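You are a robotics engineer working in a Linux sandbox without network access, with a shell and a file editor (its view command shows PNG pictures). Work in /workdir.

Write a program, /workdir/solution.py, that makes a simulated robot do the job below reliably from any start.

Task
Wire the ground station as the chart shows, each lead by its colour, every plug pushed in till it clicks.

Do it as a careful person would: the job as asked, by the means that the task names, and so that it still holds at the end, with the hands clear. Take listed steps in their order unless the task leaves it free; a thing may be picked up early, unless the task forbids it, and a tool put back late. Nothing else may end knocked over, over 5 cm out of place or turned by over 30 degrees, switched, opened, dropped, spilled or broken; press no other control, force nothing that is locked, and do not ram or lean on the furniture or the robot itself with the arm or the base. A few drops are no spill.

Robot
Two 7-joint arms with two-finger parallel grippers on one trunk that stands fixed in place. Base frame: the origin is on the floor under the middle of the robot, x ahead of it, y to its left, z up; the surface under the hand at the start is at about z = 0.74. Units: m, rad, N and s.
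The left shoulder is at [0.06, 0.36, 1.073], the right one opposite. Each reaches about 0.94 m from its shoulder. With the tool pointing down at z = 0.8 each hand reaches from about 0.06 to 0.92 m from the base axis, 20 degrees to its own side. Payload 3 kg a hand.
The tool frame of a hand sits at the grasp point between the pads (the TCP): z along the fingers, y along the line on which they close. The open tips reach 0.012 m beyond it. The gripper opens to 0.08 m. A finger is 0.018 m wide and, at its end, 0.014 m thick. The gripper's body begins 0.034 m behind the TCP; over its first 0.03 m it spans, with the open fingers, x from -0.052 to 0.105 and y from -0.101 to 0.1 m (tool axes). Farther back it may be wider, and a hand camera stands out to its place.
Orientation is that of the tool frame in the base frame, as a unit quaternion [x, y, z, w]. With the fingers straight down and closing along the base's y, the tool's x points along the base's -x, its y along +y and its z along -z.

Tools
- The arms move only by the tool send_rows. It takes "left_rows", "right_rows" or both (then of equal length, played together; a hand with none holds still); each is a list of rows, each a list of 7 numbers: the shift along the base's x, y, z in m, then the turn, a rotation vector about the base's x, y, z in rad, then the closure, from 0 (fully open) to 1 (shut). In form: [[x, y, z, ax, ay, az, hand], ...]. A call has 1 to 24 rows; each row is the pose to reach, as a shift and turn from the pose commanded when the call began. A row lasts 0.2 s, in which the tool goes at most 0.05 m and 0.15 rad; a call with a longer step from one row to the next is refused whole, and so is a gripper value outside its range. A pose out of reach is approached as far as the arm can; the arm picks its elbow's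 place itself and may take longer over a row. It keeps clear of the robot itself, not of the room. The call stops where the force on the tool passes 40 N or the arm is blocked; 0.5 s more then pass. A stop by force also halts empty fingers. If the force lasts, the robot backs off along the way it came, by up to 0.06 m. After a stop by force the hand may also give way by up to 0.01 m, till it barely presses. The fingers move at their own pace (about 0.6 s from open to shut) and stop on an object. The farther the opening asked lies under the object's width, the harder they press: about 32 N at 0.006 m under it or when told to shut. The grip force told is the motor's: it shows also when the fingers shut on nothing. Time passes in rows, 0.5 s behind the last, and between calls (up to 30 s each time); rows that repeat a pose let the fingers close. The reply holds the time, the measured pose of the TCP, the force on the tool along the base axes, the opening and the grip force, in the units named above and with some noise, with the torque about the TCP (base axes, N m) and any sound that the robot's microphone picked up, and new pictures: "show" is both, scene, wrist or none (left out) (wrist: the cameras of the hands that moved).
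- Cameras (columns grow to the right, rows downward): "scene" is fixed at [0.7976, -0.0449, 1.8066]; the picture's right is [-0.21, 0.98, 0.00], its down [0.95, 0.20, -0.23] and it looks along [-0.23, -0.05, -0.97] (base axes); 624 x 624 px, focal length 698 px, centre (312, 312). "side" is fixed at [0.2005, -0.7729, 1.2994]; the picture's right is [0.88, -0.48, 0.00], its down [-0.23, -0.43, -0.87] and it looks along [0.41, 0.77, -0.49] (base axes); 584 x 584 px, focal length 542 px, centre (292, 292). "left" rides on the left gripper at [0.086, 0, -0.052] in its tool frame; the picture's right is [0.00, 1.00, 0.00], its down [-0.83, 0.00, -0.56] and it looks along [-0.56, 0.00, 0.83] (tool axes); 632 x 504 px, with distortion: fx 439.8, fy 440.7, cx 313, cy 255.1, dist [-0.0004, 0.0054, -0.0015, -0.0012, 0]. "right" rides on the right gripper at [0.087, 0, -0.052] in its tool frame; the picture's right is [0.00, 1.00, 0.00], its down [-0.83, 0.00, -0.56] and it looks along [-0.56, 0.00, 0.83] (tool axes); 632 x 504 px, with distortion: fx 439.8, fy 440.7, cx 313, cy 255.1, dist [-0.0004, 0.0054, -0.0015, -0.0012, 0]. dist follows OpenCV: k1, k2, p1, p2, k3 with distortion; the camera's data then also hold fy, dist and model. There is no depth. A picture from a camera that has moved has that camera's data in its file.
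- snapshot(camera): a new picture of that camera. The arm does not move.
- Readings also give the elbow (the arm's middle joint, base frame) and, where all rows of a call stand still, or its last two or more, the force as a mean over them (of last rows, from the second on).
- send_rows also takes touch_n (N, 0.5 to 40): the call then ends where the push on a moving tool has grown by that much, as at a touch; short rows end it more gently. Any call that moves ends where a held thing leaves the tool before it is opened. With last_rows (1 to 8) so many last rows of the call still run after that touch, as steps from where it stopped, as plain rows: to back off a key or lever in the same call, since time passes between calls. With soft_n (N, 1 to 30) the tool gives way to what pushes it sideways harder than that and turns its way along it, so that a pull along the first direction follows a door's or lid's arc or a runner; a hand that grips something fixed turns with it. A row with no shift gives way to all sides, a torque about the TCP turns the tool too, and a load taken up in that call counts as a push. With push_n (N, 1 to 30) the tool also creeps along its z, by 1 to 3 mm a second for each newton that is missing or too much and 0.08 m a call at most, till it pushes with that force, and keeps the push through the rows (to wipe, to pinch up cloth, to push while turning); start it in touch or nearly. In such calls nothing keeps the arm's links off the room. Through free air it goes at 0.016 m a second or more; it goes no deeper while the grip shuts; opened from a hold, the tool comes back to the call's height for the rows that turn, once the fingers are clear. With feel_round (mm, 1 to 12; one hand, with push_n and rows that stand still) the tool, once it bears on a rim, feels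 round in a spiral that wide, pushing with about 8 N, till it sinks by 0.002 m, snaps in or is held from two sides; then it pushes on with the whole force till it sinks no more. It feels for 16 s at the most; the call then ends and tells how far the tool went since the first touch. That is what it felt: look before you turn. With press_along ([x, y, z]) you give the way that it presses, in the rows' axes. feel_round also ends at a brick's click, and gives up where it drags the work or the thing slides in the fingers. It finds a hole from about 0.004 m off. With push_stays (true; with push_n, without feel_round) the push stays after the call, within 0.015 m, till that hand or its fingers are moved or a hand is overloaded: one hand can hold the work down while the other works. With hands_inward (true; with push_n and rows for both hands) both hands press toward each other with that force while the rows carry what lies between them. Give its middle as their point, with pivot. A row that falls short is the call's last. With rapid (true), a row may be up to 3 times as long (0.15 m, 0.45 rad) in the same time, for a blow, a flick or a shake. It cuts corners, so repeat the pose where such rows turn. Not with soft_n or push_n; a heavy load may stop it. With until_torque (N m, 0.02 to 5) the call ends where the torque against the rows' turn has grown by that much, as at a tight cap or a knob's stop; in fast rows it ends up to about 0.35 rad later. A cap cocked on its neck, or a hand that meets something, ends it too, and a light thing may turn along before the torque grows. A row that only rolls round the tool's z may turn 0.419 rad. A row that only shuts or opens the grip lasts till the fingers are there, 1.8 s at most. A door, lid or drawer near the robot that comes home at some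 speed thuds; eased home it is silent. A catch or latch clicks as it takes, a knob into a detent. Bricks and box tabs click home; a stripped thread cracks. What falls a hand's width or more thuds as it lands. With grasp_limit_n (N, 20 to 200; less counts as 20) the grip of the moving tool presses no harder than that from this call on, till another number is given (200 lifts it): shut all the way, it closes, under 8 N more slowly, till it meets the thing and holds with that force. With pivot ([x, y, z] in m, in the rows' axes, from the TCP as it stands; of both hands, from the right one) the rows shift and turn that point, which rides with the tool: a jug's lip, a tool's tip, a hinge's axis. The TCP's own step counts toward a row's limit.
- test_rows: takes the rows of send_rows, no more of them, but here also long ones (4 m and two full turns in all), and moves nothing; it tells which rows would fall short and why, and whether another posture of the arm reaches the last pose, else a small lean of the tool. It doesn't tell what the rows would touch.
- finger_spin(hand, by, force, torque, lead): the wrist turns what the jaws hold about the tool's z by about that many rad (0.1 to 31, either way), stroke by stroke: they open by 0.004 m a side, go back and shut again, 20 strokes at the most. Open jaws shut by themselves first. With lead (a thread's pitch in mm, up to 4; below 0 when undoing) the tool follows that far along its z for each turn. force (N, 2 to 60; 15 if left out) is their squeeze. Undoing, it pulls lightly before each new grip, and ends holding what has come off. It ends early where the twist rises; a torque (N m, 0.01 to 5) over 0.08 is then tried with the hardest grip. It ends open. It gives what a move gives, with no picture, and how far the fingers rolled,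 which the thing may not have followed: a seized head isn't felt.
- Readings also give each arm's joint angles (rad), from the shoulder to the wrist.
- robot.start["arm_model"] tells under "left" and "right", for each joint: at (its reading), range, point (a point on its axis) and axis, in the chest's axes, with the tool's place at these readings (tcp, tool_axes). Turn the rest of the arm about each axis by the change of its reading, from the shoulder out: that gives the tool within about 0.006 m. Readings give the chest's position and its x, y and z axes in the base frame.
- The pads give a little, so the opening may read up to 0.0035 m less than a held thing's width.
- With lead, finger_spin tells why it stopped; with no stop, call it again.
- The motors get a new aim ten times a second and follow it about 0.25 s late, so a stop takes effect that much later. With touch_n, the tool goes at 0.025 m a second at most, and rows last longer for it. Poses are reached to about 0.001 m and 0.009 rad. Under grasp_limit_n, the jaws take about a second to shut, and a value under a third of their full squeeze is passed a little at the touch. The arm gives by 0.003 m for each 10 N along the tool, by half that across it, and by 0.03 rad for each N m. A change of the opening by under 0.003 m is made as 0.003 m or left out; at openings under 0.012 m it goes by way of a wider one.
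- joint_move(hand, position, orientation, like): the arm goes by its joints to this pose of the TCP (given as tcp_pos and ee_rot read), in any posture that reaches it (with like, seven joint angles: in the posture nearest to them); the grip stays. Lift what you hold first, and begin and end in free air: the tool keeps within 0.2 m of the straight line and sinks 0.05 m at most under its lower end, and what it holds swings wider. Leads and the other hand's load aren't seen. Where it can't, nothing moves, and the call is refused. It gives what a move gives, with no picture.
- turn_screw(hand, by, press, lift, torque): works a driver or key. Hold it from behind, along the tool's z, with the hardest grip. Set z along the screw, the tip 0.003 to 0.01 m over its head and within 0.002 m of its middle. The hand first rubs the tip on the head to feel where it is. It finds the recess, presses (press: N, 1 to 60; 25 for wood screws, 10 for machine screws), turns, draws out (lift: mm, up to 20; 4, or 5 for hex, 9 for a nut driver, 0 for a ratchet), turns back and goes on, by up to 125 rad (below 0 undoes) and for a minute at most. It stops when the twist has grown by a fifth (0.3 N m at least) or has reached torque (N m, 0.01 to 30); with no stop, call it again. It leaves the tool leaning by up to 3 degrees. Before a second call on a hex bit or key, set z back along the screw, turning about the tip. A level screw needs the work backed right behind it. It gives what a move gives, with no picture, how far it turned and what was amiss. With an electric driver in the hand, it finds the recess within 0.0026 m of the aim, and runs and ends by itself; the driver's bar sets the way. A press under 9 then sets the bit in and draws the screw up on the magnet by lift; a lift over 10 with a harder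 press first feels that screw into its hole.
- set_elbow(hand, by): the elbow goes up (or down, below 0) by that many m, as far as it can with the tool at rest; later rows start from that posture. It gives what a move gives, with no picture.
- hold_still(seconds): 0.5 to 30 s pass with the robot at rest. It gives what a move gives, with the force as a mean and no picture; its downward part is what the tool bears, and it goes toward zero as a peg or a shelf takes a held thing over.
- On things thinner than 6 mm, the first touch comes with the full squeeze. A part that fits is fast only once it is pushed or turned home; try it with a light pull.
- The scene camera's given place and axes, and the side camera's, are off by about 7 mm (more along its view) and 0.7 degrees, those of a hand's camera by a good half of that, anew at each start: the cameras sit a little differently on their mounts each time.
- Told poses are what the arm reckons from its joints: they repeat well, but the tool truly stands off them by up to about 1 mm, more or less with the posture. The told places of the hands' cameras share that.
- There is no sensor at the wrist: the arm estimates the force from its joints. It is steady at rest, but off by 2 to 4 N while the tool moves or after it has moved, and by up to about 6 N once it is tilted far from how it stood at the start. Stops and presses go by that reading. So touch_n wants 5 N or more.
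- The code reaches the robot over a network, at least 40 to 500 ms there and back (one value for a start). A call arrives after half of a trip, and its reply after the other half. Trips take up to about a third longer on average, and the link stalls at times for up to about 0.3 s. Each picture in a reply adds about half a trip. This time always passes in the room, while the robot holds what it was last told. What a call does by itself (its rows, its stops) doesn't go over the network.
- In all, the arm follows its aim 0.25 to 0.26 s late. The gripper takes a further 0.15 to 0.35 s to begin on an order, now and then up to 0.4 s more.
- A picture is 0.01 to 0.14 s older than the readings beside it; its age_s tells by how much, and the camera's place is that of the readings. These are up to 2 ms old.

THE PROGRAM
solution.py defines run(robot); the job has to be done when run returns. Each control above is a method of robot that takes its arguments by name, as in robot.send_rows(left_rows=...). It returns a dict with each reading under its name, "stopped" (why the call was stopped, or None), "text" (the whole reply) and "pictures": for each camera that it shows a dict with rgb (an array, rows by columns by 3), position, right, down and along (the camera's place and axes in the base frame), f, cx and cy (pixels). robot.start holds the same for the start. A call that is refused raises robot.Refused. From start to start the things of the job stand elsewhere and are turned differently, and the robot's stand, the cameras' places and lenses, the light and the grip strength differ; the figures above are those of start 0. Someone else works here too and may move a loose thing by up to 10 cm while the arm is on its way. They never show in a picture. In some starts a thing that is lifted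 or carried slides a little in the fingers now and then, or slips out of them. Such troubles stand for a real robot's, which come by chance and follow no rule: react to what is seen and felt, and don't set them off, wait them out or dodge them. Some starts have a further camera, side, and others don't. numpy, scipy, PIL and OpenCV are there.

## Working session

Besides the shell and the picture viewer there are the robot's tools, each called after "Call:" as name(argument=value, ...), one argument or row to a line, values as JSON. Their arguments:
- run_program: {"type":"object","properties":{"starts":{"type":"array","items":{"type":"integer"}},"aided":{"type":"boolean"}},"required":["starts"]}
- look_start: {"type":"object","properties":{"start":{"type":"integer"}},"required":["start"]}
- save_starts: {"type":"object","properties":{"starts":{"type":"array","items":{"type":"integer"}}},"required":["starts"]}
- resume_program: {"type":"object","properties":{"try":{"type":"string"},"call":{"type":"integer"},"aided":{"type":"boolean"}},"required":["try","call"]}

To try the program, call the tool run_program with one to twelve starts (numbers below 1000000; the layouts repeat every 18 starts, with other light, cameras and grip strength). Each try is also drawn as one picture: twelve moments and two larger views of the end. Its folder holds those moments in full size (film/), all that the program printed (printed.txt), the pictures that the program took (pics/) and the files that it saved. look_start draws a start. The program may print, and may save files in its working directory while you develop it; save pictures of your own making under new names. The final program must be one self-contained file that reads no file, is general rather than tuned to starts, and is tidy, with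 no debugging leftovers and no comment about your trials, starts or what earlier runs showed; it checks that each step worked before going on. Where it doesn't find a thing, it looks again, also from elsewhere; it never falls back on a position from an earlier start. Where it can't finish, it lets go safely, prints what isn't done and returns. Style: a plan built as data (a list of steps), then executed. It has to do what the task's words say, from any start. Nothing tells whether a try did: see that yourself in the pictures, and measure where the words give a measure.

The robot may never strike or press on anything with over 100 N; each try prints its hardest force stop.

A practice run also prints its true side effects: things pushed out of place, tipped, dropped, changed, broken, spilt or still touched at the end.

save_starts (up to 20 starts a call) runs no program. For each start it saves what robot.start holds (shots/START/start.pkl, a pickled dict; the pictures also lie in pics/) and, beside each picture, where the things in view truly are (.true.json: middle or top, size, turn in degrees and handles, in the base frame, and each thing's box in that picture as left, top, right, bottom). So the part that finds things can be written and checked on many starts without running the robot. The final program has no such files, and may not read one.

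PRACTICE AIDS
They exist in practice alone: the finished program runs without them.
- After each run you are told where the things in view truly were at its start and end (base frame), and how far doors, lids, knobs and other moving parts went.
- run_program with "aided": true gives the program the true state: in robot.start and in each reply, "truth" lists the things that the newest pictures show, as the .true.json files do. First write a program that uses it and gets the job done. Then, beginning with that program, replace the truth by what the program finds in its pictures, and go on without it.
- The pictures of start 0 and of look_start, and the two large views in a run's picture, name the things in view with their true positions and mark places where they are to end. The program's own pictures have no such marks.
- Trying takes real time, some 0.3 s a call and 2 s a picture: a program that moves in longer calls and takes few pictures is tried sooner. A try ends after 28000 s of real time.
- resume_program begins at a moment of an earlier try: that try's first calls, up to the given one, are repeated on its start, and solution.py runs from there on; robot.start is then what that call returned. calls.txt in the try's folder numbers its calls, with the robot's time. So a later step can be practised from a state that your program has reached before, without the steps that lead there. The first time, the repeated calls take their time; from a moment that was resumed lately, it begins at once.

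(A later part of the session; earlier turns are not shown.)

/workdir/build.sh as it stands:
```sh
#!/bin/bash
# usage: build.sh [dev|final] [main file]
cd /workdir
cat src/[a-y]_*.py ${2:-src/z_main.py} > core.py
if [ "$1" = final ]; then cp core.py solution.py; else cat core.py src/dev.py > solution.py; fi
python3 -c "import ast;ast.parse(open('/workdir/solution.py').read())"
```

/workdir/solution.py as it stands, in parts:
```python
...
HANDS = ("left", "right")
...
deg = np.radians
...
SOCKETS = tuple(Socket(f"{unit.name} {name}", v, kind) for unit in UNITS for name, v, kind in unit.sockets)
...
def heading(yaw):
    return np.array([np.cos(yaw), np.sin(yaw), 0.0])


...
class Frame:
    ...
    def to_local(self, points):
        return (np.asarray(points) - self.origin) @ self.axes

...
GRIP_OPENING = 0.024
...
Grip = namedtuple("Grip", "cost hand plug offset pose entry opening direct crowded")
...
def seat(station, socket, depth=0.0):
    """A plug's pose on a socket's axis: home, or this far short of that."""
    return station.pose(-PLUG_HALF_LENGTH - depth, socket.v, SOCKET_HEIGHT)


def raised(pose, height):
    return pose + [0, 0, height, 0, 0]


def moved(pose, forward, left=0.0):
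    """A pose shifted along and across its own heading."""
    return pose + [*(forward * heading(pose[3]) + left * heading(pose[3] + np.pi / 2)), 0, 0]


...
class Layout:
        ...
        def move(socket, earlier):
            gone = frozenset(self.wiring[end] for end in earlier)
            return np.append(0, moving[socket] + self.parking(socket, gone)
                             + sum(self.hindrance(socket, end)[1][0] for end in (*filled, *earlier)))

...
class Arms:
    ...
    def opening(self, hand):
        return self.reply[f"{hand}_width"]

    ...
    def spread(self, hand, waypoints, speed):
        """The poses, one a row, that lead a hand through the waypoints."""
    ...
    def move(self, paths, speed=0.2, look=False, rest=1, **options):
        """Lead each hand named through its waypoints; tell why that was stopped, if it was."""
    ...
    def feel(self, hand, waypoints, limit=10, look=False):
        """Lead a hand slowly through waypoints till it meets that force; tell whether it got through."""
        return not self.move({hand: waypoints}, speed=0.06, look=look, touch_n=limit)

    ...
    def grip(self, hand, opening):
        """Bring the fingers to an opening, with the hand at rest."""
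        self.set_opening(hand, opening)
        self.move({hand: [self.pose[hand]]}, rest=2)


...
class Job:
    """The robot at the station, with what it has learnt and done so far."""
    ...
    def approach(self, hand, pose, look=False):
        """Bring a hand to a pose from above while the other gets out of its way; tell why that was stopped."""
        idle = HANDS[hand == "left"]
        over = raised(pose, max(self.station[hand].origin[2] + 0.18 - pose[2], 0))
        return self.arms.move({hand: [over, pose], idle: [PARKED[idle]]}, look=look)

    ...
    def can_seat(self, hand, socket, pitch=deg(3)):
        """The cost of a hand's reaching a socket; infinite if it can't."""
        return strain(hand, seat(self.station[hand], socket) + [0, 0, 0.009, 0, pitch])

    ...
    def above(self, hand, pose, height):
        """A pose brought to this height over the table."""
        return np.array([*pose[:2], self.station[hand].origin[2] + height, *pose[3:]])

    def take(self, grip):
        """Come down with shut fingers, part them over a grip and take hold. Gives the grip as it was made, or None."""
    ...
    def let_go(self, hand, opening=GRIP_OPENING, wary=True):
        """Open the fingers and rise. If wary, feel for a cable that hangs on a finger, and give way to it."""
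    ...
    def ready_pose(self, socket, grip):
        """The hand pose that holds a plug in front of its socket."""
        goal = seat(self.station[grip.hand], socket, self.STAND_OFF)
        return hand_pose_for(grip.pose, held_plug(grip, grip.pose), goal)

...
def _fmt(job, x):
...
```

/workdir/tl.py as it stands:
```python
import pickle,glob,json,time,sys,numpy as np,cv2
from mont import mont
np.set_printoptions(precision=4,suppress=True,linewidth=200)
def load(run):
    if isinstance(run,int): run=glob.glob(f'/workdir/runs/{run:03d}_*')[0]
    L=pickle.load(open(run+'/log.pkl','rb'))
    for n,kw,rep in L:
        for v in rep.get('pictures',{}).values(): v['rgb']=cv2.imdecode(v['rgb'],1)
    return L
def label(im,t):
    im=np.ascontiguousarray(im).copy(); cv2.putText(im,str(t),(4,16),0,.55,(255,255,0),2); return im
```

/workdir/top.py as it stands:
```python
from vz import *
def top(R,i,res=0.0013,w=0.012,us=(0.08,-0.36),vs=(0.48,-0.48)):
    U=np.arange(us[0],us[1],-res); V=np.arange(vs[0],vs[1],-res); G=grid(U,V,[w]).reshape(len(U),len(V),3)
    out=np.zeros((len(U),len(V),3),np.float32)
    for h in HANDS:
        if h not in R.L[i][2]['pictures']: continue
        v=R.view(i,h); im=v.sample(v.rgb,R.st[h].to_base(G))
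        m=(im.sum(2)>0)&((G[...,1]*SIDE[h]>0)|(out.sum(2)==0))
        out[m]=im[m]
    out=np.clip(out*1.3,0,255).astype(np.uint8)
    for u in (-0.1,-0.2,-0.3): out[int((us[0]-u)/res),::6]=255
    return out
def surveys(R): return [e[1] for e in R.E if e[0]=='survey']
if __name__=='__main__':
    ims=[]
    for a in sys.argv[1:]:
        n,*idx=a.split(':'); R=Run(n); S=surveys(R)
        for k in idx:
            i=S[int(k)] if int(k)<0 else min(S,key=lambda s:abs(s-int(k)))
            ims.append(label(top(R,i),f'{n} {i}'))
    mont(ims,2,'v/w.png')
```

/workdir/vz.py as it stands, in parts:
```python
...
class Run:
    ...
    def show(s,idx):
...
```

Call:
run_program(
  starts=[100,102,103,104,106,90,107,113],
)

```text
start 100: the program ran to its end; ended at 860 s after 323 calls; force stops 0; side effects: none; picture: runs/016_start100/film.png
truly, at the start (base frame, m): yellow lead middle [0.369, 0.057, 0.743]; yellow plug middle [0.507, 0.071, 0.746], turned -102.0 degrees; yellow plug middle [0.489, -0.006, 0.746], turned -98.0 degrees; green lead middle [0.352, -0.441, 0.743]; green plug middle [0.438, -0.337, 0.747], turned -57.0 degrees; green plug middle [0.483, -0.405, 0.746], turned -56.0 degrees; white lead middle [0.457, -0.351, 0.743]; white plug middle [0.55, -0.249, 0.746], turned -62.0 degrees; white plug middle [0.594, -0.328, 0.746], turned -62.0 degrees; red lead middle [0.362, 0.205, 0.743]; red plug middle [0.475, 0.282, 0.746], turned -75.0 degrees; red plug middle [0.499, 0.195, 0.746], turned -75.0 degrees; blue lead middle [0.449, -0.061, 0.743]; blue plug middle [0.586, -0.059, 0.746], turned -108.0 degrees; blue plug middle [0.558, -0.144, 0.746], turned -109.0 degrees
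truly, at the end (base frame, m): yellow lead middle [0.5, 0.073, 0.759]; yellow plug middle [0.628, 0.119, 0.782], turned -90.0 degrees; yellow plug middle [0.628, 0.047, 0.782], turned -90.0 degrees; green lead middle [0.503, -0.088, 0.759]; green plug middle [0.626, -0.005, 0.782], turned -90.0 degrees; green plug middle [0.626, -0.177, 0.782], turned -90.0 degrees; white lead middle [0.511, -0.182, 0.759]; white plug middle [0.628, -0.057, 0.782], turned -90.0 degrees; white plug middle [0.628, -0.302, 0.782], turned -90.0 degrees; red lead middle [0.519, 0.023, 0.765]; red plug middle [0.626, 0.171, 0.782], turned -90.0 degrees; red plug middle [0.626, -0.125, 0.782], turned -90.0 degrees; blue lead middle [0.5, -0.283, 0.76]; blue plug middle [0.626, -0.229, 0.782], turned -90.0 degrees; blue plug middle [0.626, -0.354, 0.782], turned -90.0 degrees
real 864s cpu 46s; All plugs are in. | robot 859.4

start 102: the program ran to its end; ended at 1025 s after 361 calls; force stops 0; side effects: none; picture: runs/016_start102/film.png
truly, at the start (base frame, m): yellow lead middle [0.422, 0.129, 0.743]; yellow plug middle [0.545, 0.193, 0.746], turned -81.0 degrees; yellow plug middle [0.558, 0.104, 0.746], turned -81.0 degrees; green lead middle [0.393, -0.357, 0.743]; green plug middle [0.473, -0.246, 0.746], turned -55.0 degrees; green plug middle [0.524, -0.32, 0.746], turned -55.0 degrees; white lead middle [0.39, -0.149, 0.744]; white plug middle [0.521, -0.098, 0.746], turned -84.0 degrees; white plug middle [0.522, -0.187, 0.747], turned -89.0 degrees; red lead middle [0.439, 0.266, 0.743]; red plug middle [0.513, 0.38, 0.746], turned -52.0 degrees; red plug middle [0.569, 0.309, 0.746], turned -52.0 degrees; blue lead middle [0.4, -0.154, 0.743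]; blue plug middle [0.499, -0.061, 0.746], turned -67.0 degrees; blue plug middle [0.537, -0.143, 0.746], turned -68.0 degrees; wiring chart middle [0.847, -0.104, 0.873], turned -86.0 degrees
truly, at the end (base frame, m): yellow lead middle [0.449, 0.181, 0.759]; yellow plug middle [0.578, 0.219, 0.782], turned -90.0 degrees; yellow plug middle [0.578, 0.147, 0.782], turned -90.0 degrees; green lead middle [0.453, 0.011, 0.76]; green plug middle [0.576, 0.095, 0.782], turned -90.0 degrees; green plug middle [0.576, -0.077, 0.782], turned -90.0 degrees; white lead middle [0.468, -0.103, 0.76]; white plug middle [0.578, 0.043, 0.782], turned -90.0 degrees; white plug middle [0.578, -0.202, 0.782], turned -90.0 degrees; red lead middle [0.469, 0.123, 0.765]; red plug middle [0.576, 0.271, 0.782], turned -90.0 degrees; red plug middle [0.576, -0.025, 0.782], turned -90.0 degrees; blue lead middle [0.454, -0.169, 0.761]; blue plug middle [0.576, -0.129, 0.782], turned -90.0 degrees; blue plug middle [0.576, -0.254, 0.782], turned -90.0 degrees
real 945s cpu 57s; All plugs are in. | robot 1025.0

start 103: the program ran to its end; ended at 854 s after 327 calls; force stops 0; side effects: none; picture: runs/016_start103/film.png
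truly, at the start (base frame, m): yellow lead middle [0.485, 0.022, 0.743]; yellow plug middle [0.619, 0.059, 0.746], turned -93.0 degrees; yellow plug middle [0.613, -0.031, 0.746], turned -93.0 degrees; green lead middle [0.412, -0.356, 0.743]; green plug middle [0.543, -0.319, 0.746], turned -94.0 degrees; green plug middle [0.538, -0.409, 0.746], turned -94.0 degrees; white lead middle [0.525, -0.145, 0.743]; white plug middle [0.66, -0.175, 0.746], turned -121.0 degrees; white plug middle [0.613, -0.252, 0.746], turned -122.0 degrees; red lead middle [0.506, 0.281, 0.743]; red plug middle [0.627, 0.344, 0.746], turned -82.0 degrees; red plug middle [0.64, 0.255, 0.746], turned -82.0 degrees; blue lead middle [0.46, -0.037, 0.743]; blue plug middle [0.585, 0.02, 0.746], turned -82.0 degrees; blue plug middle [0.59, -0.055, 0.746], turned -84.0 degrees
truly, at the end (base frame, m): yellow lead middle [0.549, 0.137, 0.759]; yellow plug middle [0.678, 0.169, 0.782], turned -90.0 degrees; yellow plug middle [0.678, 0.097, 0.782], turned -90.0 degrees; green lead middle [0.553, -0.039, 0.76]; green plug middle [0.676, 0.045, 0.782], turned -90.0 degrees; green plug middle [0.676, -0.127, 0.782], turned -90.0 degrees; white lead middle [0.561, -0.128, 0.76]; white plug middle [0.678, -0.007, 0.782], turned -90.0 degrees; white plug middle [0.678, -0.252, 0.782], turned -90.0 degrees; red lead middle [0.569, 0.073, 0.766]; red plug middle [0.676, 0.221, 0.782], turned -90.0 degrees; red plug middle [0.676, -0.075, 0.782], turned -90.0 degrees; blue lead middle [0.55, -0.233, 0.761]; blue plug middle [0.676, -0.179, 0.782], turned -90.0 degrees; blue plug middle [0.676, -0.304, 0.782], turned -90.0 degrees
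real 812s cpu 47s; All plugs are in. | robot 853.5

start 104: the program ran to its end; ended at 840 s after 310 calls; force stops 0; side effects: none; picture: runs/016_start104/film.png
truly, at the start (base frame, m): yellow lead middle [0.37, 0.133, 0.743]; yellow plug middle [0.505, 0.165, 0.746], turned -95.0 degrees; yellow plug middle [0.496, 0.075, 0.746], turned -95.0 degrees; green lead middle [0.462, -0.454, 0.743]; green plug middle [0.539, -0.341, 0.746], turned -54.0 degrees; green plug middle [0.593, -0.414, 0.746], turned -54.0 degrees; white lead middle [0.472, -0.266, 0.743]; white plug middle [0.585, -0.246, 0.746], turned -77.0 degrees; white plug middle [0.605, -0.333, 0.746], turned -77.0 degrees; red lead middle [0.347, 0.257, 0.742]; red plug middle [0.472, 0.313, 0.746], turned -85.0 degrees; red plug middle [0.48, 0.223, 0.746], turned -85.0 degrees; blue lead middle [0.411, -0.019, 0.743]; blue plug middle [0.537, 0.034, 0.746], turned -86.0 degrees; blue plug middle [0.543, -0.056, 0.746], turned -86.0 degrees; wiring chart middle [0.886, 0.051, 0.873], turned -94.0 degrees
truly, at the end (base frame, m): yellow lead middle [0.499, 0.128, 0.759]; yellow plug middle [0.628, 0.169, 0.782], turned -90.0 degrees; yellow plug middle [0.628, 0.097, 0.782], turned -90.0 degrees; green lead middle [0.503, -0.038, 0.76]; green plug middle [0.626, 0.045, 0.782], turned -90.0 degrees; green plug middle [0.626, -0.127, 0.782], turned -90.0 degrees; white lead middle [0.516, -0.109, 0.762]; white plug middle [0.628, -0.007, 0.782], turned -90.0 degrees; white plug middle [0.628, -0.252, 0.782], turned -90.0 degrees; red lead middle [0.519, 0.073, 0.766]; red plug middle [0.626, 0.221, 0.782], turned -90.0 degrees; red plug middle [0.626, -0.075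, 0.782], turned -90.0 degrees; blue lead middle [0.501, -0.229, 0.76]; blue plug middle [0.626, -0.179, 0.782], turned -90.0 degrees; blue plug middle [0.626, -0.304, 0.782], turned -90.0 degrees
real 862s cpu 41s; All plugs are in. | robot 840.2

start 106: the program ran to its end; ended at 874 s after 327 calls; force stops 0; side effects: none; picture: runs/016_start106/film.png
truly, at the start (base frame, m): yellow lead middle [0.387, 0.262, 0.743]; yellow plug middle [0.526, 0.255, 0.746], turned -112.0 degrees; yellow plug middle [0.493, 0.172, 0.746], turned -112.0 degrees; green lead middle [0.463, -0.238, 0.743]; green plug middle [0.595, -0.2, 0.746], turned -93.0 degrees; green plug middle [0.589, -0.29, 0.746], turned -93.0 degrees; white lead middle [0.451, -0.096, 0.743]; white plug middle [0.583, -0.054, 0.746], turned -91.0 degrees; white plug middle [0.581, -0.144, 0.746], turned -91.0 degrees; red lead middle [0.447, 0.484, 0.743]; red plug middle [0.583, 0.468, 0.746], turned -116.0 degrees; red plug middle [0.543, 0.387, 0.746], turned -116.0 degrees; blue lead middle [0.439, 0.116, 0.743]; blue plug middle [0.576, 0.113, 0.746], turned -110.0 degrees; blue plug middle [0.545, 0.029, 0.746], turned -110.0 degrees; wiring chart middle [0.903, -0.004, 0.873], turned -90.0 degrees
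truly, at the end (base frame, m): yellow lead middle [0.5, 0.246, 0.759]; yellow plug middle [0.628, 0.269, 0.782], turned -90.0 degrees; yellow plug middle [0.628, 0.197, 0.782], turned -90.0 degrees; green lead middle [0.503, 0.062, 0.759]; green plug middle [0.626, 0.145, 0.782], turned -90.0 degrees; green plug middle [0.626, -0.027, 0.782], turned -90.0 degrees; white lead middle [0.511, -0.028, 0.759]; white plug middle [0.628, 0.093, 0.782], turned -90.0 degrees; white plug middle [0.628, -0.152, 0.782], turned -90.0 degrees; red lead middle [0.519, 0.173, 0.765]; red plug middle [0.626, 0.321, 0.782], turned -90.0 degrees; red plug middle [0.626, 0.025, 0.782], turned -90.0 degrees; blue lead middle [0.5, -0.139, 0.76]; blue plug middle [0.626, -0.079, 0.782], turned -90.0 degrees; blue plug middle [0.626, -0.204, 0.782], turned -90.0 degrees
real 869s cpu 46s; All plugs are in. | robot 873.8

start 90: the program ran to its end; ended at 812 s after 306 calls; force stops 0; side effects: none; picture: runs/016_start90/film.png
truly, at the start (base frame, m): yellow lead middle [0.43, 0.052, 0.742]; yellow plug middle [0.567, 0.075, 0.746], turned -99.0 degrees; yellow plug middle [0.552, -0.013, 0.746], turned -99.0 degrees; green lead middle [0.496, -0.379, 0.744]; green plug middle [0.595, -0.285, 0.746], turned -66.0 degrees; green plug middle [0.632, -0.368, 0.746], turned -66.0 degrees; white lead middle [0.525, -0.306, 0.743]; white plug middle [0.603, -0.185, 0.746], turned -53.0 degrees; white plug middle [0.661, -0.275, 0.746], turned -58.0 degrees; red lead middle [0.576, 0.157, 0.743]; red plug middle [0.697, 0.201, 0.746], turned -81.0 degrees; red plug middle [0.711, 0.112, 0.746], turned -81.0 degrees; blue lead middle [0.541, -0.202, 0.744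]; blue plug middle [0.658, -0.123, 0.746], turned -76.0 degrees; blue plug middle [0.672, -0.217, 0.746], turned -69.0 degrees
truly, at the end (base frame, m): yellow lead middle [0.6, 0.146, 0.76]; yellow plug middle [0.728, 0.169, 0.782], turned -90.0 degrees; yellow plug middle [0.728, 0.097, 0.782], turned -90.0 degrees; green lead middle [0.602, -0.038, 0.761]; green plug middle [0.726, 0.045, 0.782], turned -90.0 degrees; green plug middle [0.726, -0.127, 0.783], turned -90.0 degrees; white lead middle [0.611, -0.128, 0.76]; white plug middle [0.728, -0.007, 0.782], turned -90.0 degrees; white plug middle [0.728, -0.252, 0.782], turned -90.0 degrees; red lead middle [0.621, 0.078, 0.761]; red plug middle [0.726, 0.221, 0.782], turned -90.0 degrees; red plug middle [0.726, -0.075, 0.782], turned -90.0 degrees; blue lead middle [0.6, -0.241, 0.76]; blue plug middle [0.726, -0.179, 0.782], turned -90.0 degrees; blue plug middle [0.726, -0.304, 0.782], turned -90.0 degrees
real 818s cpu 46s; All plugs are in. | robot 812.2

start 107: the program ran to its end; ended at 917 s after 354 calls; force stops 0; side effects: none; picture: runs/016_start107/film.png
truly, at the start (base frame, m): yellow lead middle [0.326, -0.012, 0.743]; yellow plug middle [0.414, 0.095, 0.746], turned -59.0 degrees; yellow plug middle [0.463, 0.019, 0.746], turned -62.0 degrees; green lead middle [0.332, -0.424, 0.743]; green plug middle [0.458, -0.373, 0.746], turned -87.0 degrees; green plug middle [0.462, -0.463, 0.746], turned -87.0 degrees; white lead middle [0.349, -0.225, 0.743]; white plug middle [0.494, -0.219, 0.746], turned -115.0 degrees; white plug middle [0.455, -0.3, 0.746], turned -115.0 degrees; red lead middle [0.385, 0.108, 0.743]; red plug middle [0.458, 0.224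, 0.746], turned -51.0 degrees; red plug middle [0.514, 0.154, 0.746], turned -51.0 degrees; blue lead middle [0.292, -0.108, 0.743]; blue plug middle [0.429, -0.094, 0.746], turned -102.0 degrees; blue plug middle [0.407, -0.182, 0.746], turned -104.0 degrees; wiring chart middle [0.757, -0.046, 0.873], turned -89.0 degrees
truly, at the end (base frame, m): yellow lead middle [0.399, 0.085, 0.759]; yellow plug middle [0.528, 0.119, 0.782], turned -90.0 degrees; yellow plug middle [0.528, 0.047, 0.782], turned -90.0 degrees; green lead middle [0.403, -0.088, 0.76]; green plug middle [0.526, -0.005, 0.782], turned -90.0 degrees; green plug middle [0.526, -0.177, 0.782], turned -90.0 degrees; white lead middle [0.411, -0.187, 0.76]; white plug middle [0.528, -0.057, 0.782], turned -90.0 degrees; white plug middle [0.528, -0.302, 0.782], turned -90.0 degrees; red lead middle [0.419, 0.023, 0.766]; red plug middle [0.526, 0.171, 0.782], turned -90.0 degrees; red plug middle [0.526, -0.125, 0.782], turned -90.0 degrees; blue lead middle [0.4, -0.29, 0.76]; blue plug middle [0.526, -0.229, 0.782], turned -90.0 degrees; blue plug middle [0.526, -0.354, 0.782], turned -90.0 degrees
real 896s cpu 61s; All plugs are in. | robot 917.4

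start 113: the program ran to its end; ended at 1041 s after 362 calls; force stops 0; side effects: none; picture: runs/016_start113/film.png
truly, at the start (base frame, m): yellow lead middle [0.594, 0.242, 0.746]; yellow plug middle [0.718, 0.173, 0.746], turned -143.0 degrees; yellow plug middle [0.635, 0.109, 0.747], turned -133.0 degrees; green lead middle [0.44, -0.338, 0.742]; green plug middle [0.545, -0.251, 0.746], turned -70.0 degrees; green plug middle [0.576, -0.336, 0.746], turned -70.0 degrees; white lead middle [0.522, -0.13, 0.743]; white plug middle [0.655, -0.091, 0.746], turned -93.0 degrees; white plug middle [0.651, -0.181, 0.746], turned -93.0 degrees; red lead middle [0.554, 0.269, 0.743]; red plug middle [0.648, 0.368, 0.746], turned -63.0 degrees; red plug middle [0.69, 0.288, 0.746], turned -64.0 degrees; blue lead middle [0.573, 0.111, 0.743]; blue plug middle [0.705, 0.103, 0.746], turned -123.0 degrees; blue plug middle [0.676, 0.016, 0.746], turned -116.0 degrees
truly, at the end (base frame, m): yellow lead middle [0.599, 0.173, 0.759]; yellow plug middle [0.728, 0.219, 0.782], turned -90.0 degrees; yellow plug middle [0.728, 0.147, 0.782], turned -90.0 degrees; green lead middle [0.602, 0.012, 0.76]; green plug middle [0.726, 0.095, 0.782], turned -90.0 degrees; green plug middle [0.726, -0.077, 0.782], turned -90.0 degrees; white lead middle [0.611, -0.078, 0.76]; white plug middle [0.728, 0.043, 0.782], turned -90.0 degrees; white plug middle [0.728, -0.202, 0.782], turned -90.0 degrees; red lead middle [0.619, 0.123, 0.766]; red plug middle [0.726, 0.271, 0.782], turned -90.0 degrees; red plug middle [0.726, -0.025, 0.782], turned -91.0 degrees; blue lead middle [0.6, -0.185, 0.761]; blue plug middle [0.726, -0.129, 0.782], turned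 -90.0 degrees; blue plug middle [0.726, -0.254, 0.782], turned -90.0 degrees
real 976s cpu 60s; All plugs are in. | robot 1040.7
```

```bash
cd /workdir; sed -i 's/>26\]/>32]/' tr.py; python3 tr.py '016_start*' | cut -c1-200; python3 top.py 016_start90:-1 016_start100:-1 016_start102:-1 016_start103:-1 016_start104:-1 016_start106:-1 016_start107:-1 016_start113:-1
```

```text
== 016_start100
  ok: d7b d6gc d3gc d4w d8w 9b 7b 1y 2y 4w 8w 3g 6g 5r 0r p p p p p p p p p p
  INSPECT 0:0.4 1:1.3 2:0.8 5:-0.2 6:-0.2 7:-0.1 3:0. 4:-0.1 8:-0.1 9:0.
    323 All plugs are in.
== 016_start102
  ok: d2yt 1y 2y d6g d3g 4w 8w d9b 9b 7b 3g
    153 WIRE #6green
    155 choose_grip -> (G(0 R [-158 -307 15 -84° 3°] off2 D))
    161 take -> None
    168 choose_grip -> (G(2 R [-158 -307 15 96° 3°] off2 shift))
    173 free_spot -> [-240 -92 15 160° 3°]
    182 choose_grip -> (G(0 R [-236 -98 15 -50° 3°] off2 D))
    190 held [-0 -0 -0 -0 -1] 0.102
    195 push_home -> True
  ok: d0r d5rt 5r 0r p p p p p p p p p p
  INSPECT 0:0.9 1:1.6 2:1.1 5:1.6 6:0.7 7:0.3 3:0.4 4:0.1 8:-0.1 9:0.2
    361 All plugs are in.
== 016_start103
  ok: 1y
    20 WIRE #2yellow
    22 choose_grip -> (G(4 R [-116 20 13 -16° 3°] off40 shift))
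    27 free_spot -> [-140 128 13 -4° 3°]
    33 choose_grip -> (G(0 L [-101 124 15 -4° 3°] off2 D))
    39 held [-1 -0 0 -0 -0] 0.106
    44 push_home -> True
  ok: d4wt d8w d6g d3g 9b 7b 4w 8w 3g 6g d0r 5r 0r p p p p p p p p p p
  INSPECT 0:0.8 1:1.7 2:1.5 5:1. 6:0.1 7:-0. 3:0.6 4:0.6 8:-0.4 9:-0.1
    327 All plugs are in.
== 016_start104
  ok: d4w d8w d7b 9b 7b 1y 2y 8w 4w d6g 3g 6g 5rc 0r p p p p p p p p p p
  INSPECT 0:0.6 1:1.6 2:1.5 5:0.1 6:0.3 7:0.1 3:1.1 4:1.1 8:-0.2 9:-0.3
    310 All plugs are in.
== 016_start106
  ok: d7b d4w d6g d3g 9b 7b 1y 2y 4w 8w 3g 6g d0r 5r 0r p p p p p p p p p p
  INSPECT 0:0.3 1:1.2 2:1.1 5:0.2 6:0.5 7:0.4 3:0.3 4:0.3 8:-0.1 9:0.2
    327 All plugs are in.
== 016_start107
  ok: d2y d6g d3g 9bc 7b d0r
    83 DRAW_BACK [-0 0.31] #5red
    85 choose_grip -> (G(5 L [-89 197 13 34° 3°] off80 shift))
    90 free_spot -> [-163 183 13 34° 3°]
    92 < l row3 touch None
  ok: d5r 1y 2y d4wt 4w 8w 3g 6g 5r 0r
    239 PRESS #0red
    248 < l row4 touch None
  ok: p p p p p p p p p
  INSPECT 0:-0. 1:0.9 2:0.8 5:0.4 6:0.3 7:0.3 3:0.5 4:0.5 8:-0.1 9:-0.1
    354 All plugs are in.
== 016_start113
    7 DRAW_BACK [-0 0.19] #1yellow
    9 choose_grip -> (G(6 L [-111 279 13 -44° 3°] off144 shift))
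    13 < l row6 touch None
    14 take -> None
    19 choose_grip -> (G(6 L [-80 232 13 -32° 3°] off88 shift))
    24 free_spot -> [-197 350 13 -32° 3°]
  ok: 2y 1y d9b
    68 DRAW_BACK [-0 0.06] #7blue
    70 choose_grip -> (G(5 L [-149 149 13 -19° 3°] off128 shift))
    75 free_spot -> [-274 208 13 -19° 3°]
    76 < l row10 touch None
    78 < l row6 touch None
    80 shift -> False
    80 Step lay_aside failed: the blue plug couldn't be laid aside
  ok: d7bcs d6g d3g 9b 7b 4w 8w 3g 6g d0r d5r 5r 0r p p p p p p p p p p
  INSPECT 0:0.8 1:1.7 2:1.7 5:1.1 6:-0.2 7:-0.4 3:0.7 4:0.7 8:0.1 9:0.3
    362 All plugs are in.
== 016_start90
  ok: d5rt d0r d6g d3gc 9b 7b 5r 0r 1yc 2y 4wcs 8w 3g 6g p p p p p p p p p p
  INSPECT 0:0.5 1:1.4 2:1.2 5:0.5 6:-0. 7:-0. 3:0.1 4:-0. 8:0.2 9:0.3
    306 All plugs are in.
```

View /workdir/v/w.png

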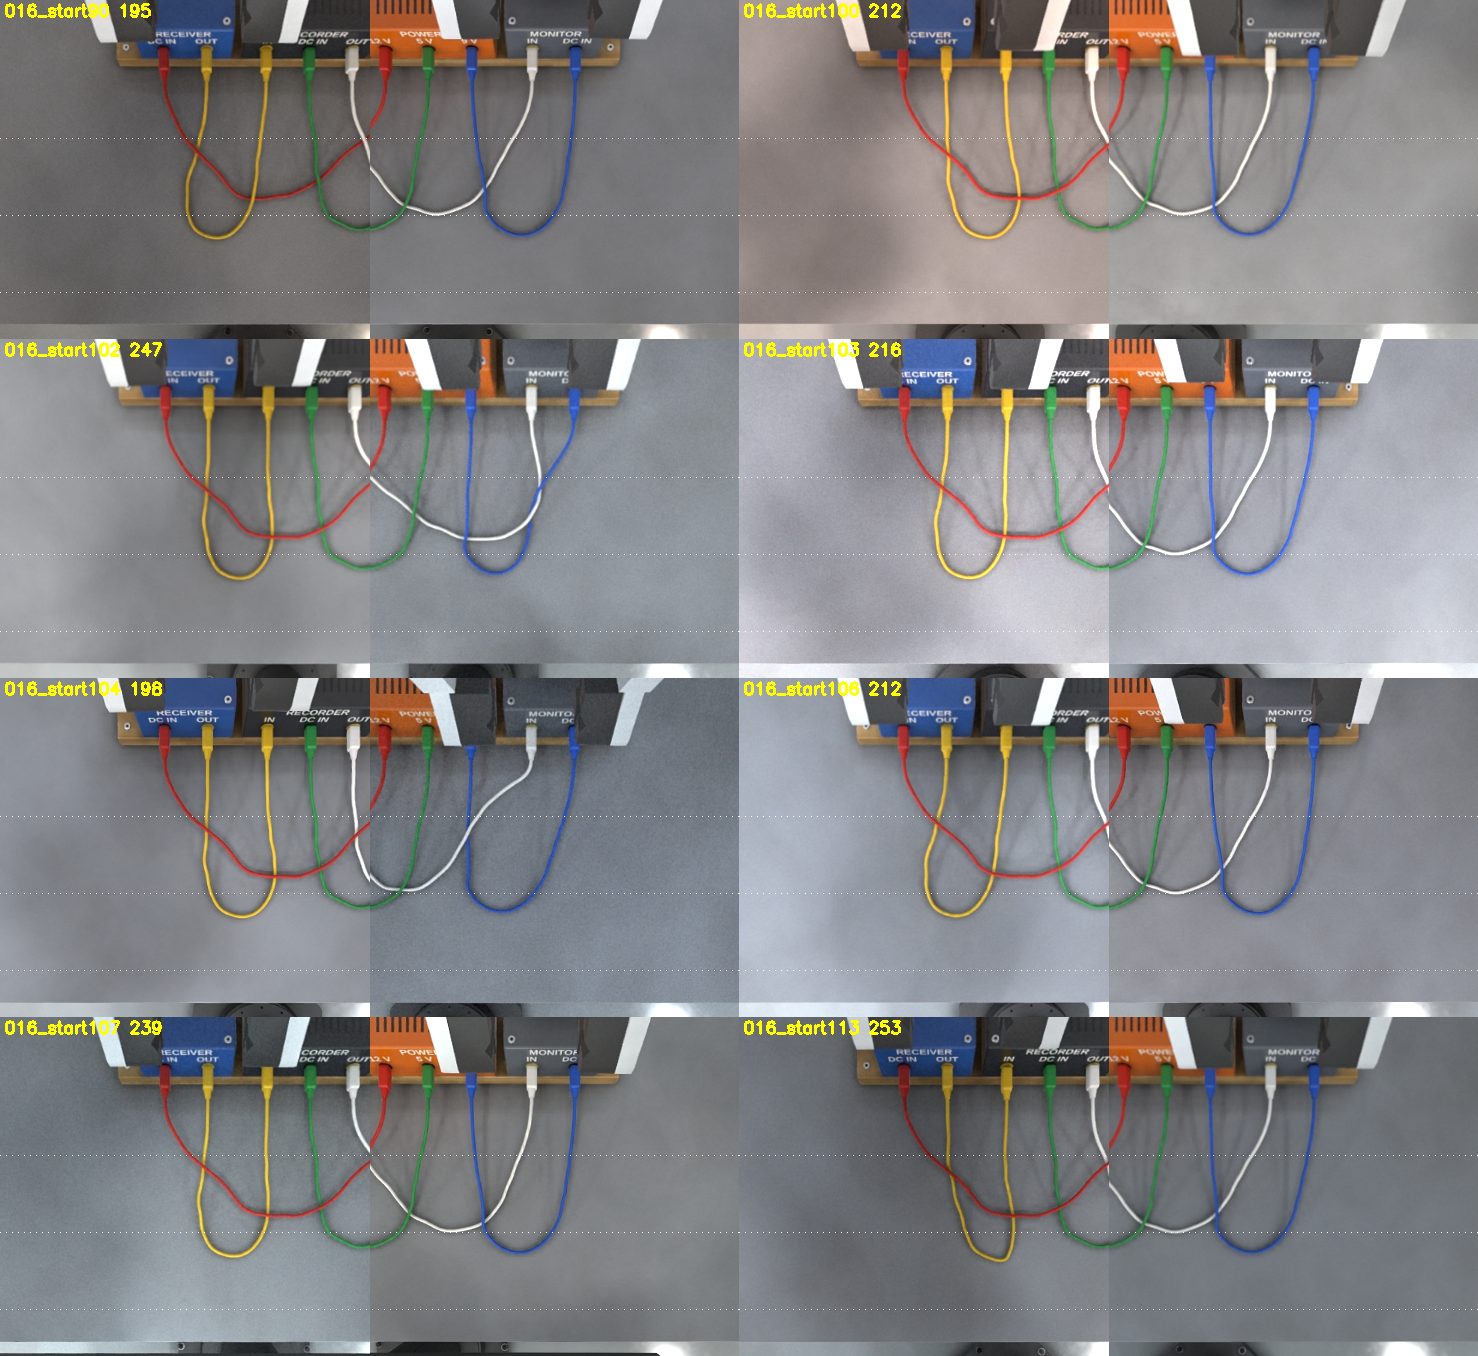

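```bash
cd /workdir && python3 tr.py 016_start102:153:153 | cut -c1-170; python3 - <<'E' 2>&1 | cut -c1-260
from vz import *
R=Run('016_start102'); R.show(range(155,164))
E
```

```text
== 016_start102
    [153 474.2] WIRE #6green
    [154 477.3] survey -> #0red[-77.3 371.1 5.9 38° -0.7°] #5red[-21.8 300.0 5.9 38° -0.8°] #6green[-158.7 -309.3 6.8 -84° -0.0°]
    [154 477.3] choose_grip -> (G(0.8 right [-159.4 -302.3 15.8 -84° 3.0°] off7 D))
    [155 483.3] look_closely -> ([-158.3 -309.6 7.0 -84° 2.4°])
    [155 483.3] choose_grip -> (G(0.4 right [-158.5 -307.6 15.8 -84° 3.0°] off2 D))
    [161 499.0] take -> None
    [167 520.4] survey -> #0red[-76.9 370.8 5.9 38° -0.9°] #5red[-21.6 299.5 6.0 37° -0.7°] #6green[-158.8 -309.2 6.8 -84° 0.0°]
    [167 520.4] choose_grip -> (G(2.5 right [-159.0 -307.2 15.8 96° 3.0°] off2 shift))
    [168 526.0] look_closely -> ([-158.3 -309.6 7.0 -84° 2.2°])
    [168 526.0] choose_grip -> (G(2.5 right [-158.5 -307.6 15.8 96° 3.0°] off2 shift))
    [173 536.9] take -> G(2.5 right [-158.5 -307.6 15.8 96° 3.0°] off2 shift)
    [173 536.9] free_spot -> [-240.5 -92.9 15.8 160° 3.0°]
    [178 566.0] shift -> True
    [180 572.9] survey -> #0red[-77.3 371.1 5.9 38° -0.5°] #5red[-21.7 299.9 5.9 38° -0.9°] #6green[-236.2 -98.1 6.7 -49° 0.7°]
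    [180 572.9] choose_grip -> (G(0.3 right [-237.5 -96.6 15.8 -49° 3.0°] off2 D))
    [182 580.5] look_closely -> ([-235.4 -99.8 6.9 -50° 2.0°])
    [182 580.5] choose_grip -> (G(0.3 right [-236.7 -98.3 15.8 -50° 3.0°] off2 D))
    [188 597.5] take -> G(0.3 right [-236.7 -98.3 15.8 -50° 3.0°] off2 D)
    [190 610.3] carry -> True
    [190 610.3] held [-0.1 -0.2 -0.4 -0.3 -1.5] 0.102
    [190 610.3] measure_held -> [-14.6 -85.1 52.6 0° 3.6°]
    [192 617.5] < r row4 sank snap
    [195 622.4] push_home -> True
    [196 625.1] survey -> #0red[-77.2 371.1 5.9 38° -0.7°] #5red[-21.6 300.0 6.0 38° -0.1°]
155 send_rows {'show': 'wrist', 'right_rows': 20, 'left_rows': 20} 483.3  
     left [-169.   491.8  360.8] [ -0.2 -10.6] last row [-0.0039  0.2813  0.0009 -0.0001 -0.2094  0.0012  0.7   ] F [-0.1, 0.2, 0.3] w 0.0236 q [-0.119, -0.415, -0.199, 2.386, -0.138, 1.344, -0.255]
     right [-160.5 -310.    84.3] [95.6  3.1] last row [ 0.0046 -0.0999 -0.275   0.3637 -0.3291  1.6386  0.7   ] F [0.2, -0.6, 1.6] w 0.0236 q [2.121, -0.194, -2.098, 2.786, -0.419, 0.286, -1.25]
156 send_rows {'right_rows': 24} 489.4  
     right [-160.4 -307.3   85.1] [-53.4   2.8] last row [ 0.      0.0022  0.      0.     -0.     -2.5983  1.    ] F [-1.5, -1.1, 1.4] w 0.0 q [2.396, -0.129, -2.328, 2.787, -0.522, 0.278, 1.497]
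157 send_rows {'right_rows': 7} 491.5  
     right [-160.2 -307.4   79.8] [-84.2   2.9] last row [ 0.      0.0005 -0.005  -0.     -0.     -0.5413  1.    ] F [-0.5, 0.2, -0.3] w 0.0 q [2.468, -0.152, -2.398, 2.766, -0.534, 0.304, 2.047]
158 send_rows {'touch_n': 10, 'right_rows': 7} 493.5  
     right [-160. -308.   55.] [-84.2   2.3] last row [ 0.      0.     -0.0524  0.      0.      0.      1.    ] F [0.2, -1.0, 2.2] w 0.0 q [2.843, -0.218, -2.786, 2.749, -0.559, 0.223, 2.065]
     {'right hand out of reach, approached as far as the arm can': 'row 3 (row 3: joint 1, 7 at its end (1 is at the shoulder); short by 0.006 m and 0.0 rad)'}
159 send_rows {'touch_n': 10, 'right_rows': 2} 495.5  
     right [-160.7 -306.6   58. ] [-84.2   2.9] last row [-0.0004  0.0007  0.003  -0.0111 -0.0046 -0.0014  1.    ] F [0.0, -0.6, 0.4] w 0.0 q [2.848, -0.206, -2.782, 2.752, -0.56, 0.232, 2.075]
160 send_rows {'right_rows': 3} 497.3  
     right [-160.8 -306.7   58. ] [-84.2   2.9] last row [0.  0.  0.  0.  0.  0.  0.7] F [0.0, -0.6, 0.4] w 0.024 q [2.847, -0.206, -2.782, 2.752, -0.56, 0.232, 2.075]
161 send_rows {'touch_n': 7, 'right_rows': 9} 499.0  
     right [-160.4 -307.9   57.8] [-84.2   2.9] last row [ 0.      0.     -0.0431  0.      0.      0.      0.7   ] F [-0.1, -0.5, 0.3] w 0.024 q [2.845, -0.206, -2.782, 2.752, -0.56, 0.232, 2.072]
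     {'right hand out of reach, approached as far as the arm can': 'row 1 (row 1: joint 1, 7 at its end (1 is at the shoulder); short by 0.01 m and 0.0 rad)'}
162 send_rows {'right_rows': 3} 500.3  
     right [-160.5 -307.9   57.7] [-84.2   2.9] last row [ 0.      0.      0.      0.0003 -0.0026  0.      0.7   ] F [-0.2, -0.3, 0.2] w 0.024 q [2.845, -0.206, -2.782, 2.752, -0.56, 0.232, 2.073]
163 send_rows {'touch_n': 8, 'right_rows': 15} 507.7  
     right [-160.4 -307.7  219.9] [-84.2   2.9] last row [0.     0.     0.1622 0.     0.     0.     0.7   ] F [-1.3, -2.3, 1.2] w 0.024 q [2.519, 0.501, -2.285, 2.738, 0.454, 0.806, 1.311]
```

```bash
cd /workdir && cp -r src src_v7 && cat > src/inject.py <<'E'


_carry, _press = Job.carry, Job.press
_state = {}
def _rng(job):
    if "rng" not in _state:
        _state.update(rng=np.random.default_rng(int(abs(sum(job.arms.robot.start["left_tcp_pos"])) * 1e4)), drops=0, pulled=False)
    return _state["rng"]
def carry(self, socket, grip):
    rng = _rng(self)
    if _state["drops"] < 3 and rng.random() < 0.3:
        _state["drops"] += 1
        hand, station = grip.hand, self.station[grip.hand]
        ready = self.ready_pose(socket, grip)
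        up = self.above(hand, self.arms.pose[hand], self.CLEAR_HEIGHT)
        back = up - [*(max(station.to_local(up[:3])[0] + 0.06, 0) * heading(station.yaw)), 0, 0]
        path = self.arms.spread(hand, [up, back, self.above(hand, ready, self.CLEAR_HEIGHT), ready], 0.06)
        n = int(rng.uniform(0.15, 1.0) * len(path))
        self.arms.feel(hand, path[:n + 1])
        self.arms.grip(hand, 0.022); self.arms.grip(hand, 0.0)
        print("   DROPPED at", _fmt(self, self.arms.pose[hand]), self.arms.opening(hand))
        return False
    return _carry(self, socket, grip)
def press(self, socket):
    rng = _rng(self)
    if not _state["pulled"]:
        _state["pulled"] = True
        s = SOCKETS[rng.integers(10)]
        hand = min(HANDS, key=lambda hand: self.can_seat(hand, s))
        plug = seat(self.station[hand], s)
        pose = raised(moved(plug, -0.002), 0.0085) + [0, 0, 0, 0, deg(3)]
        self.approach(hand, self.above(hand, pose, 0.12))
        self.take(Grip(0.0, hand, plug, 0.002, pose, raised(pose, 0.012), GRIP_OPENING, True, False))
        self.arms.move({hand: [moved(pose, -rng.uniform(0.016, 0.03))]}, speed=0.03)
        self.let_go(hand, wary=False)
        print("   PULLED", _fmt(self, s))
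    return _press(self, socket)
Job.carry, Job.press = carry, press
E
./build.sh dev && cat src/inject.py >> solution.py && python3 -c "import solution"
```

```text
(no output)
```

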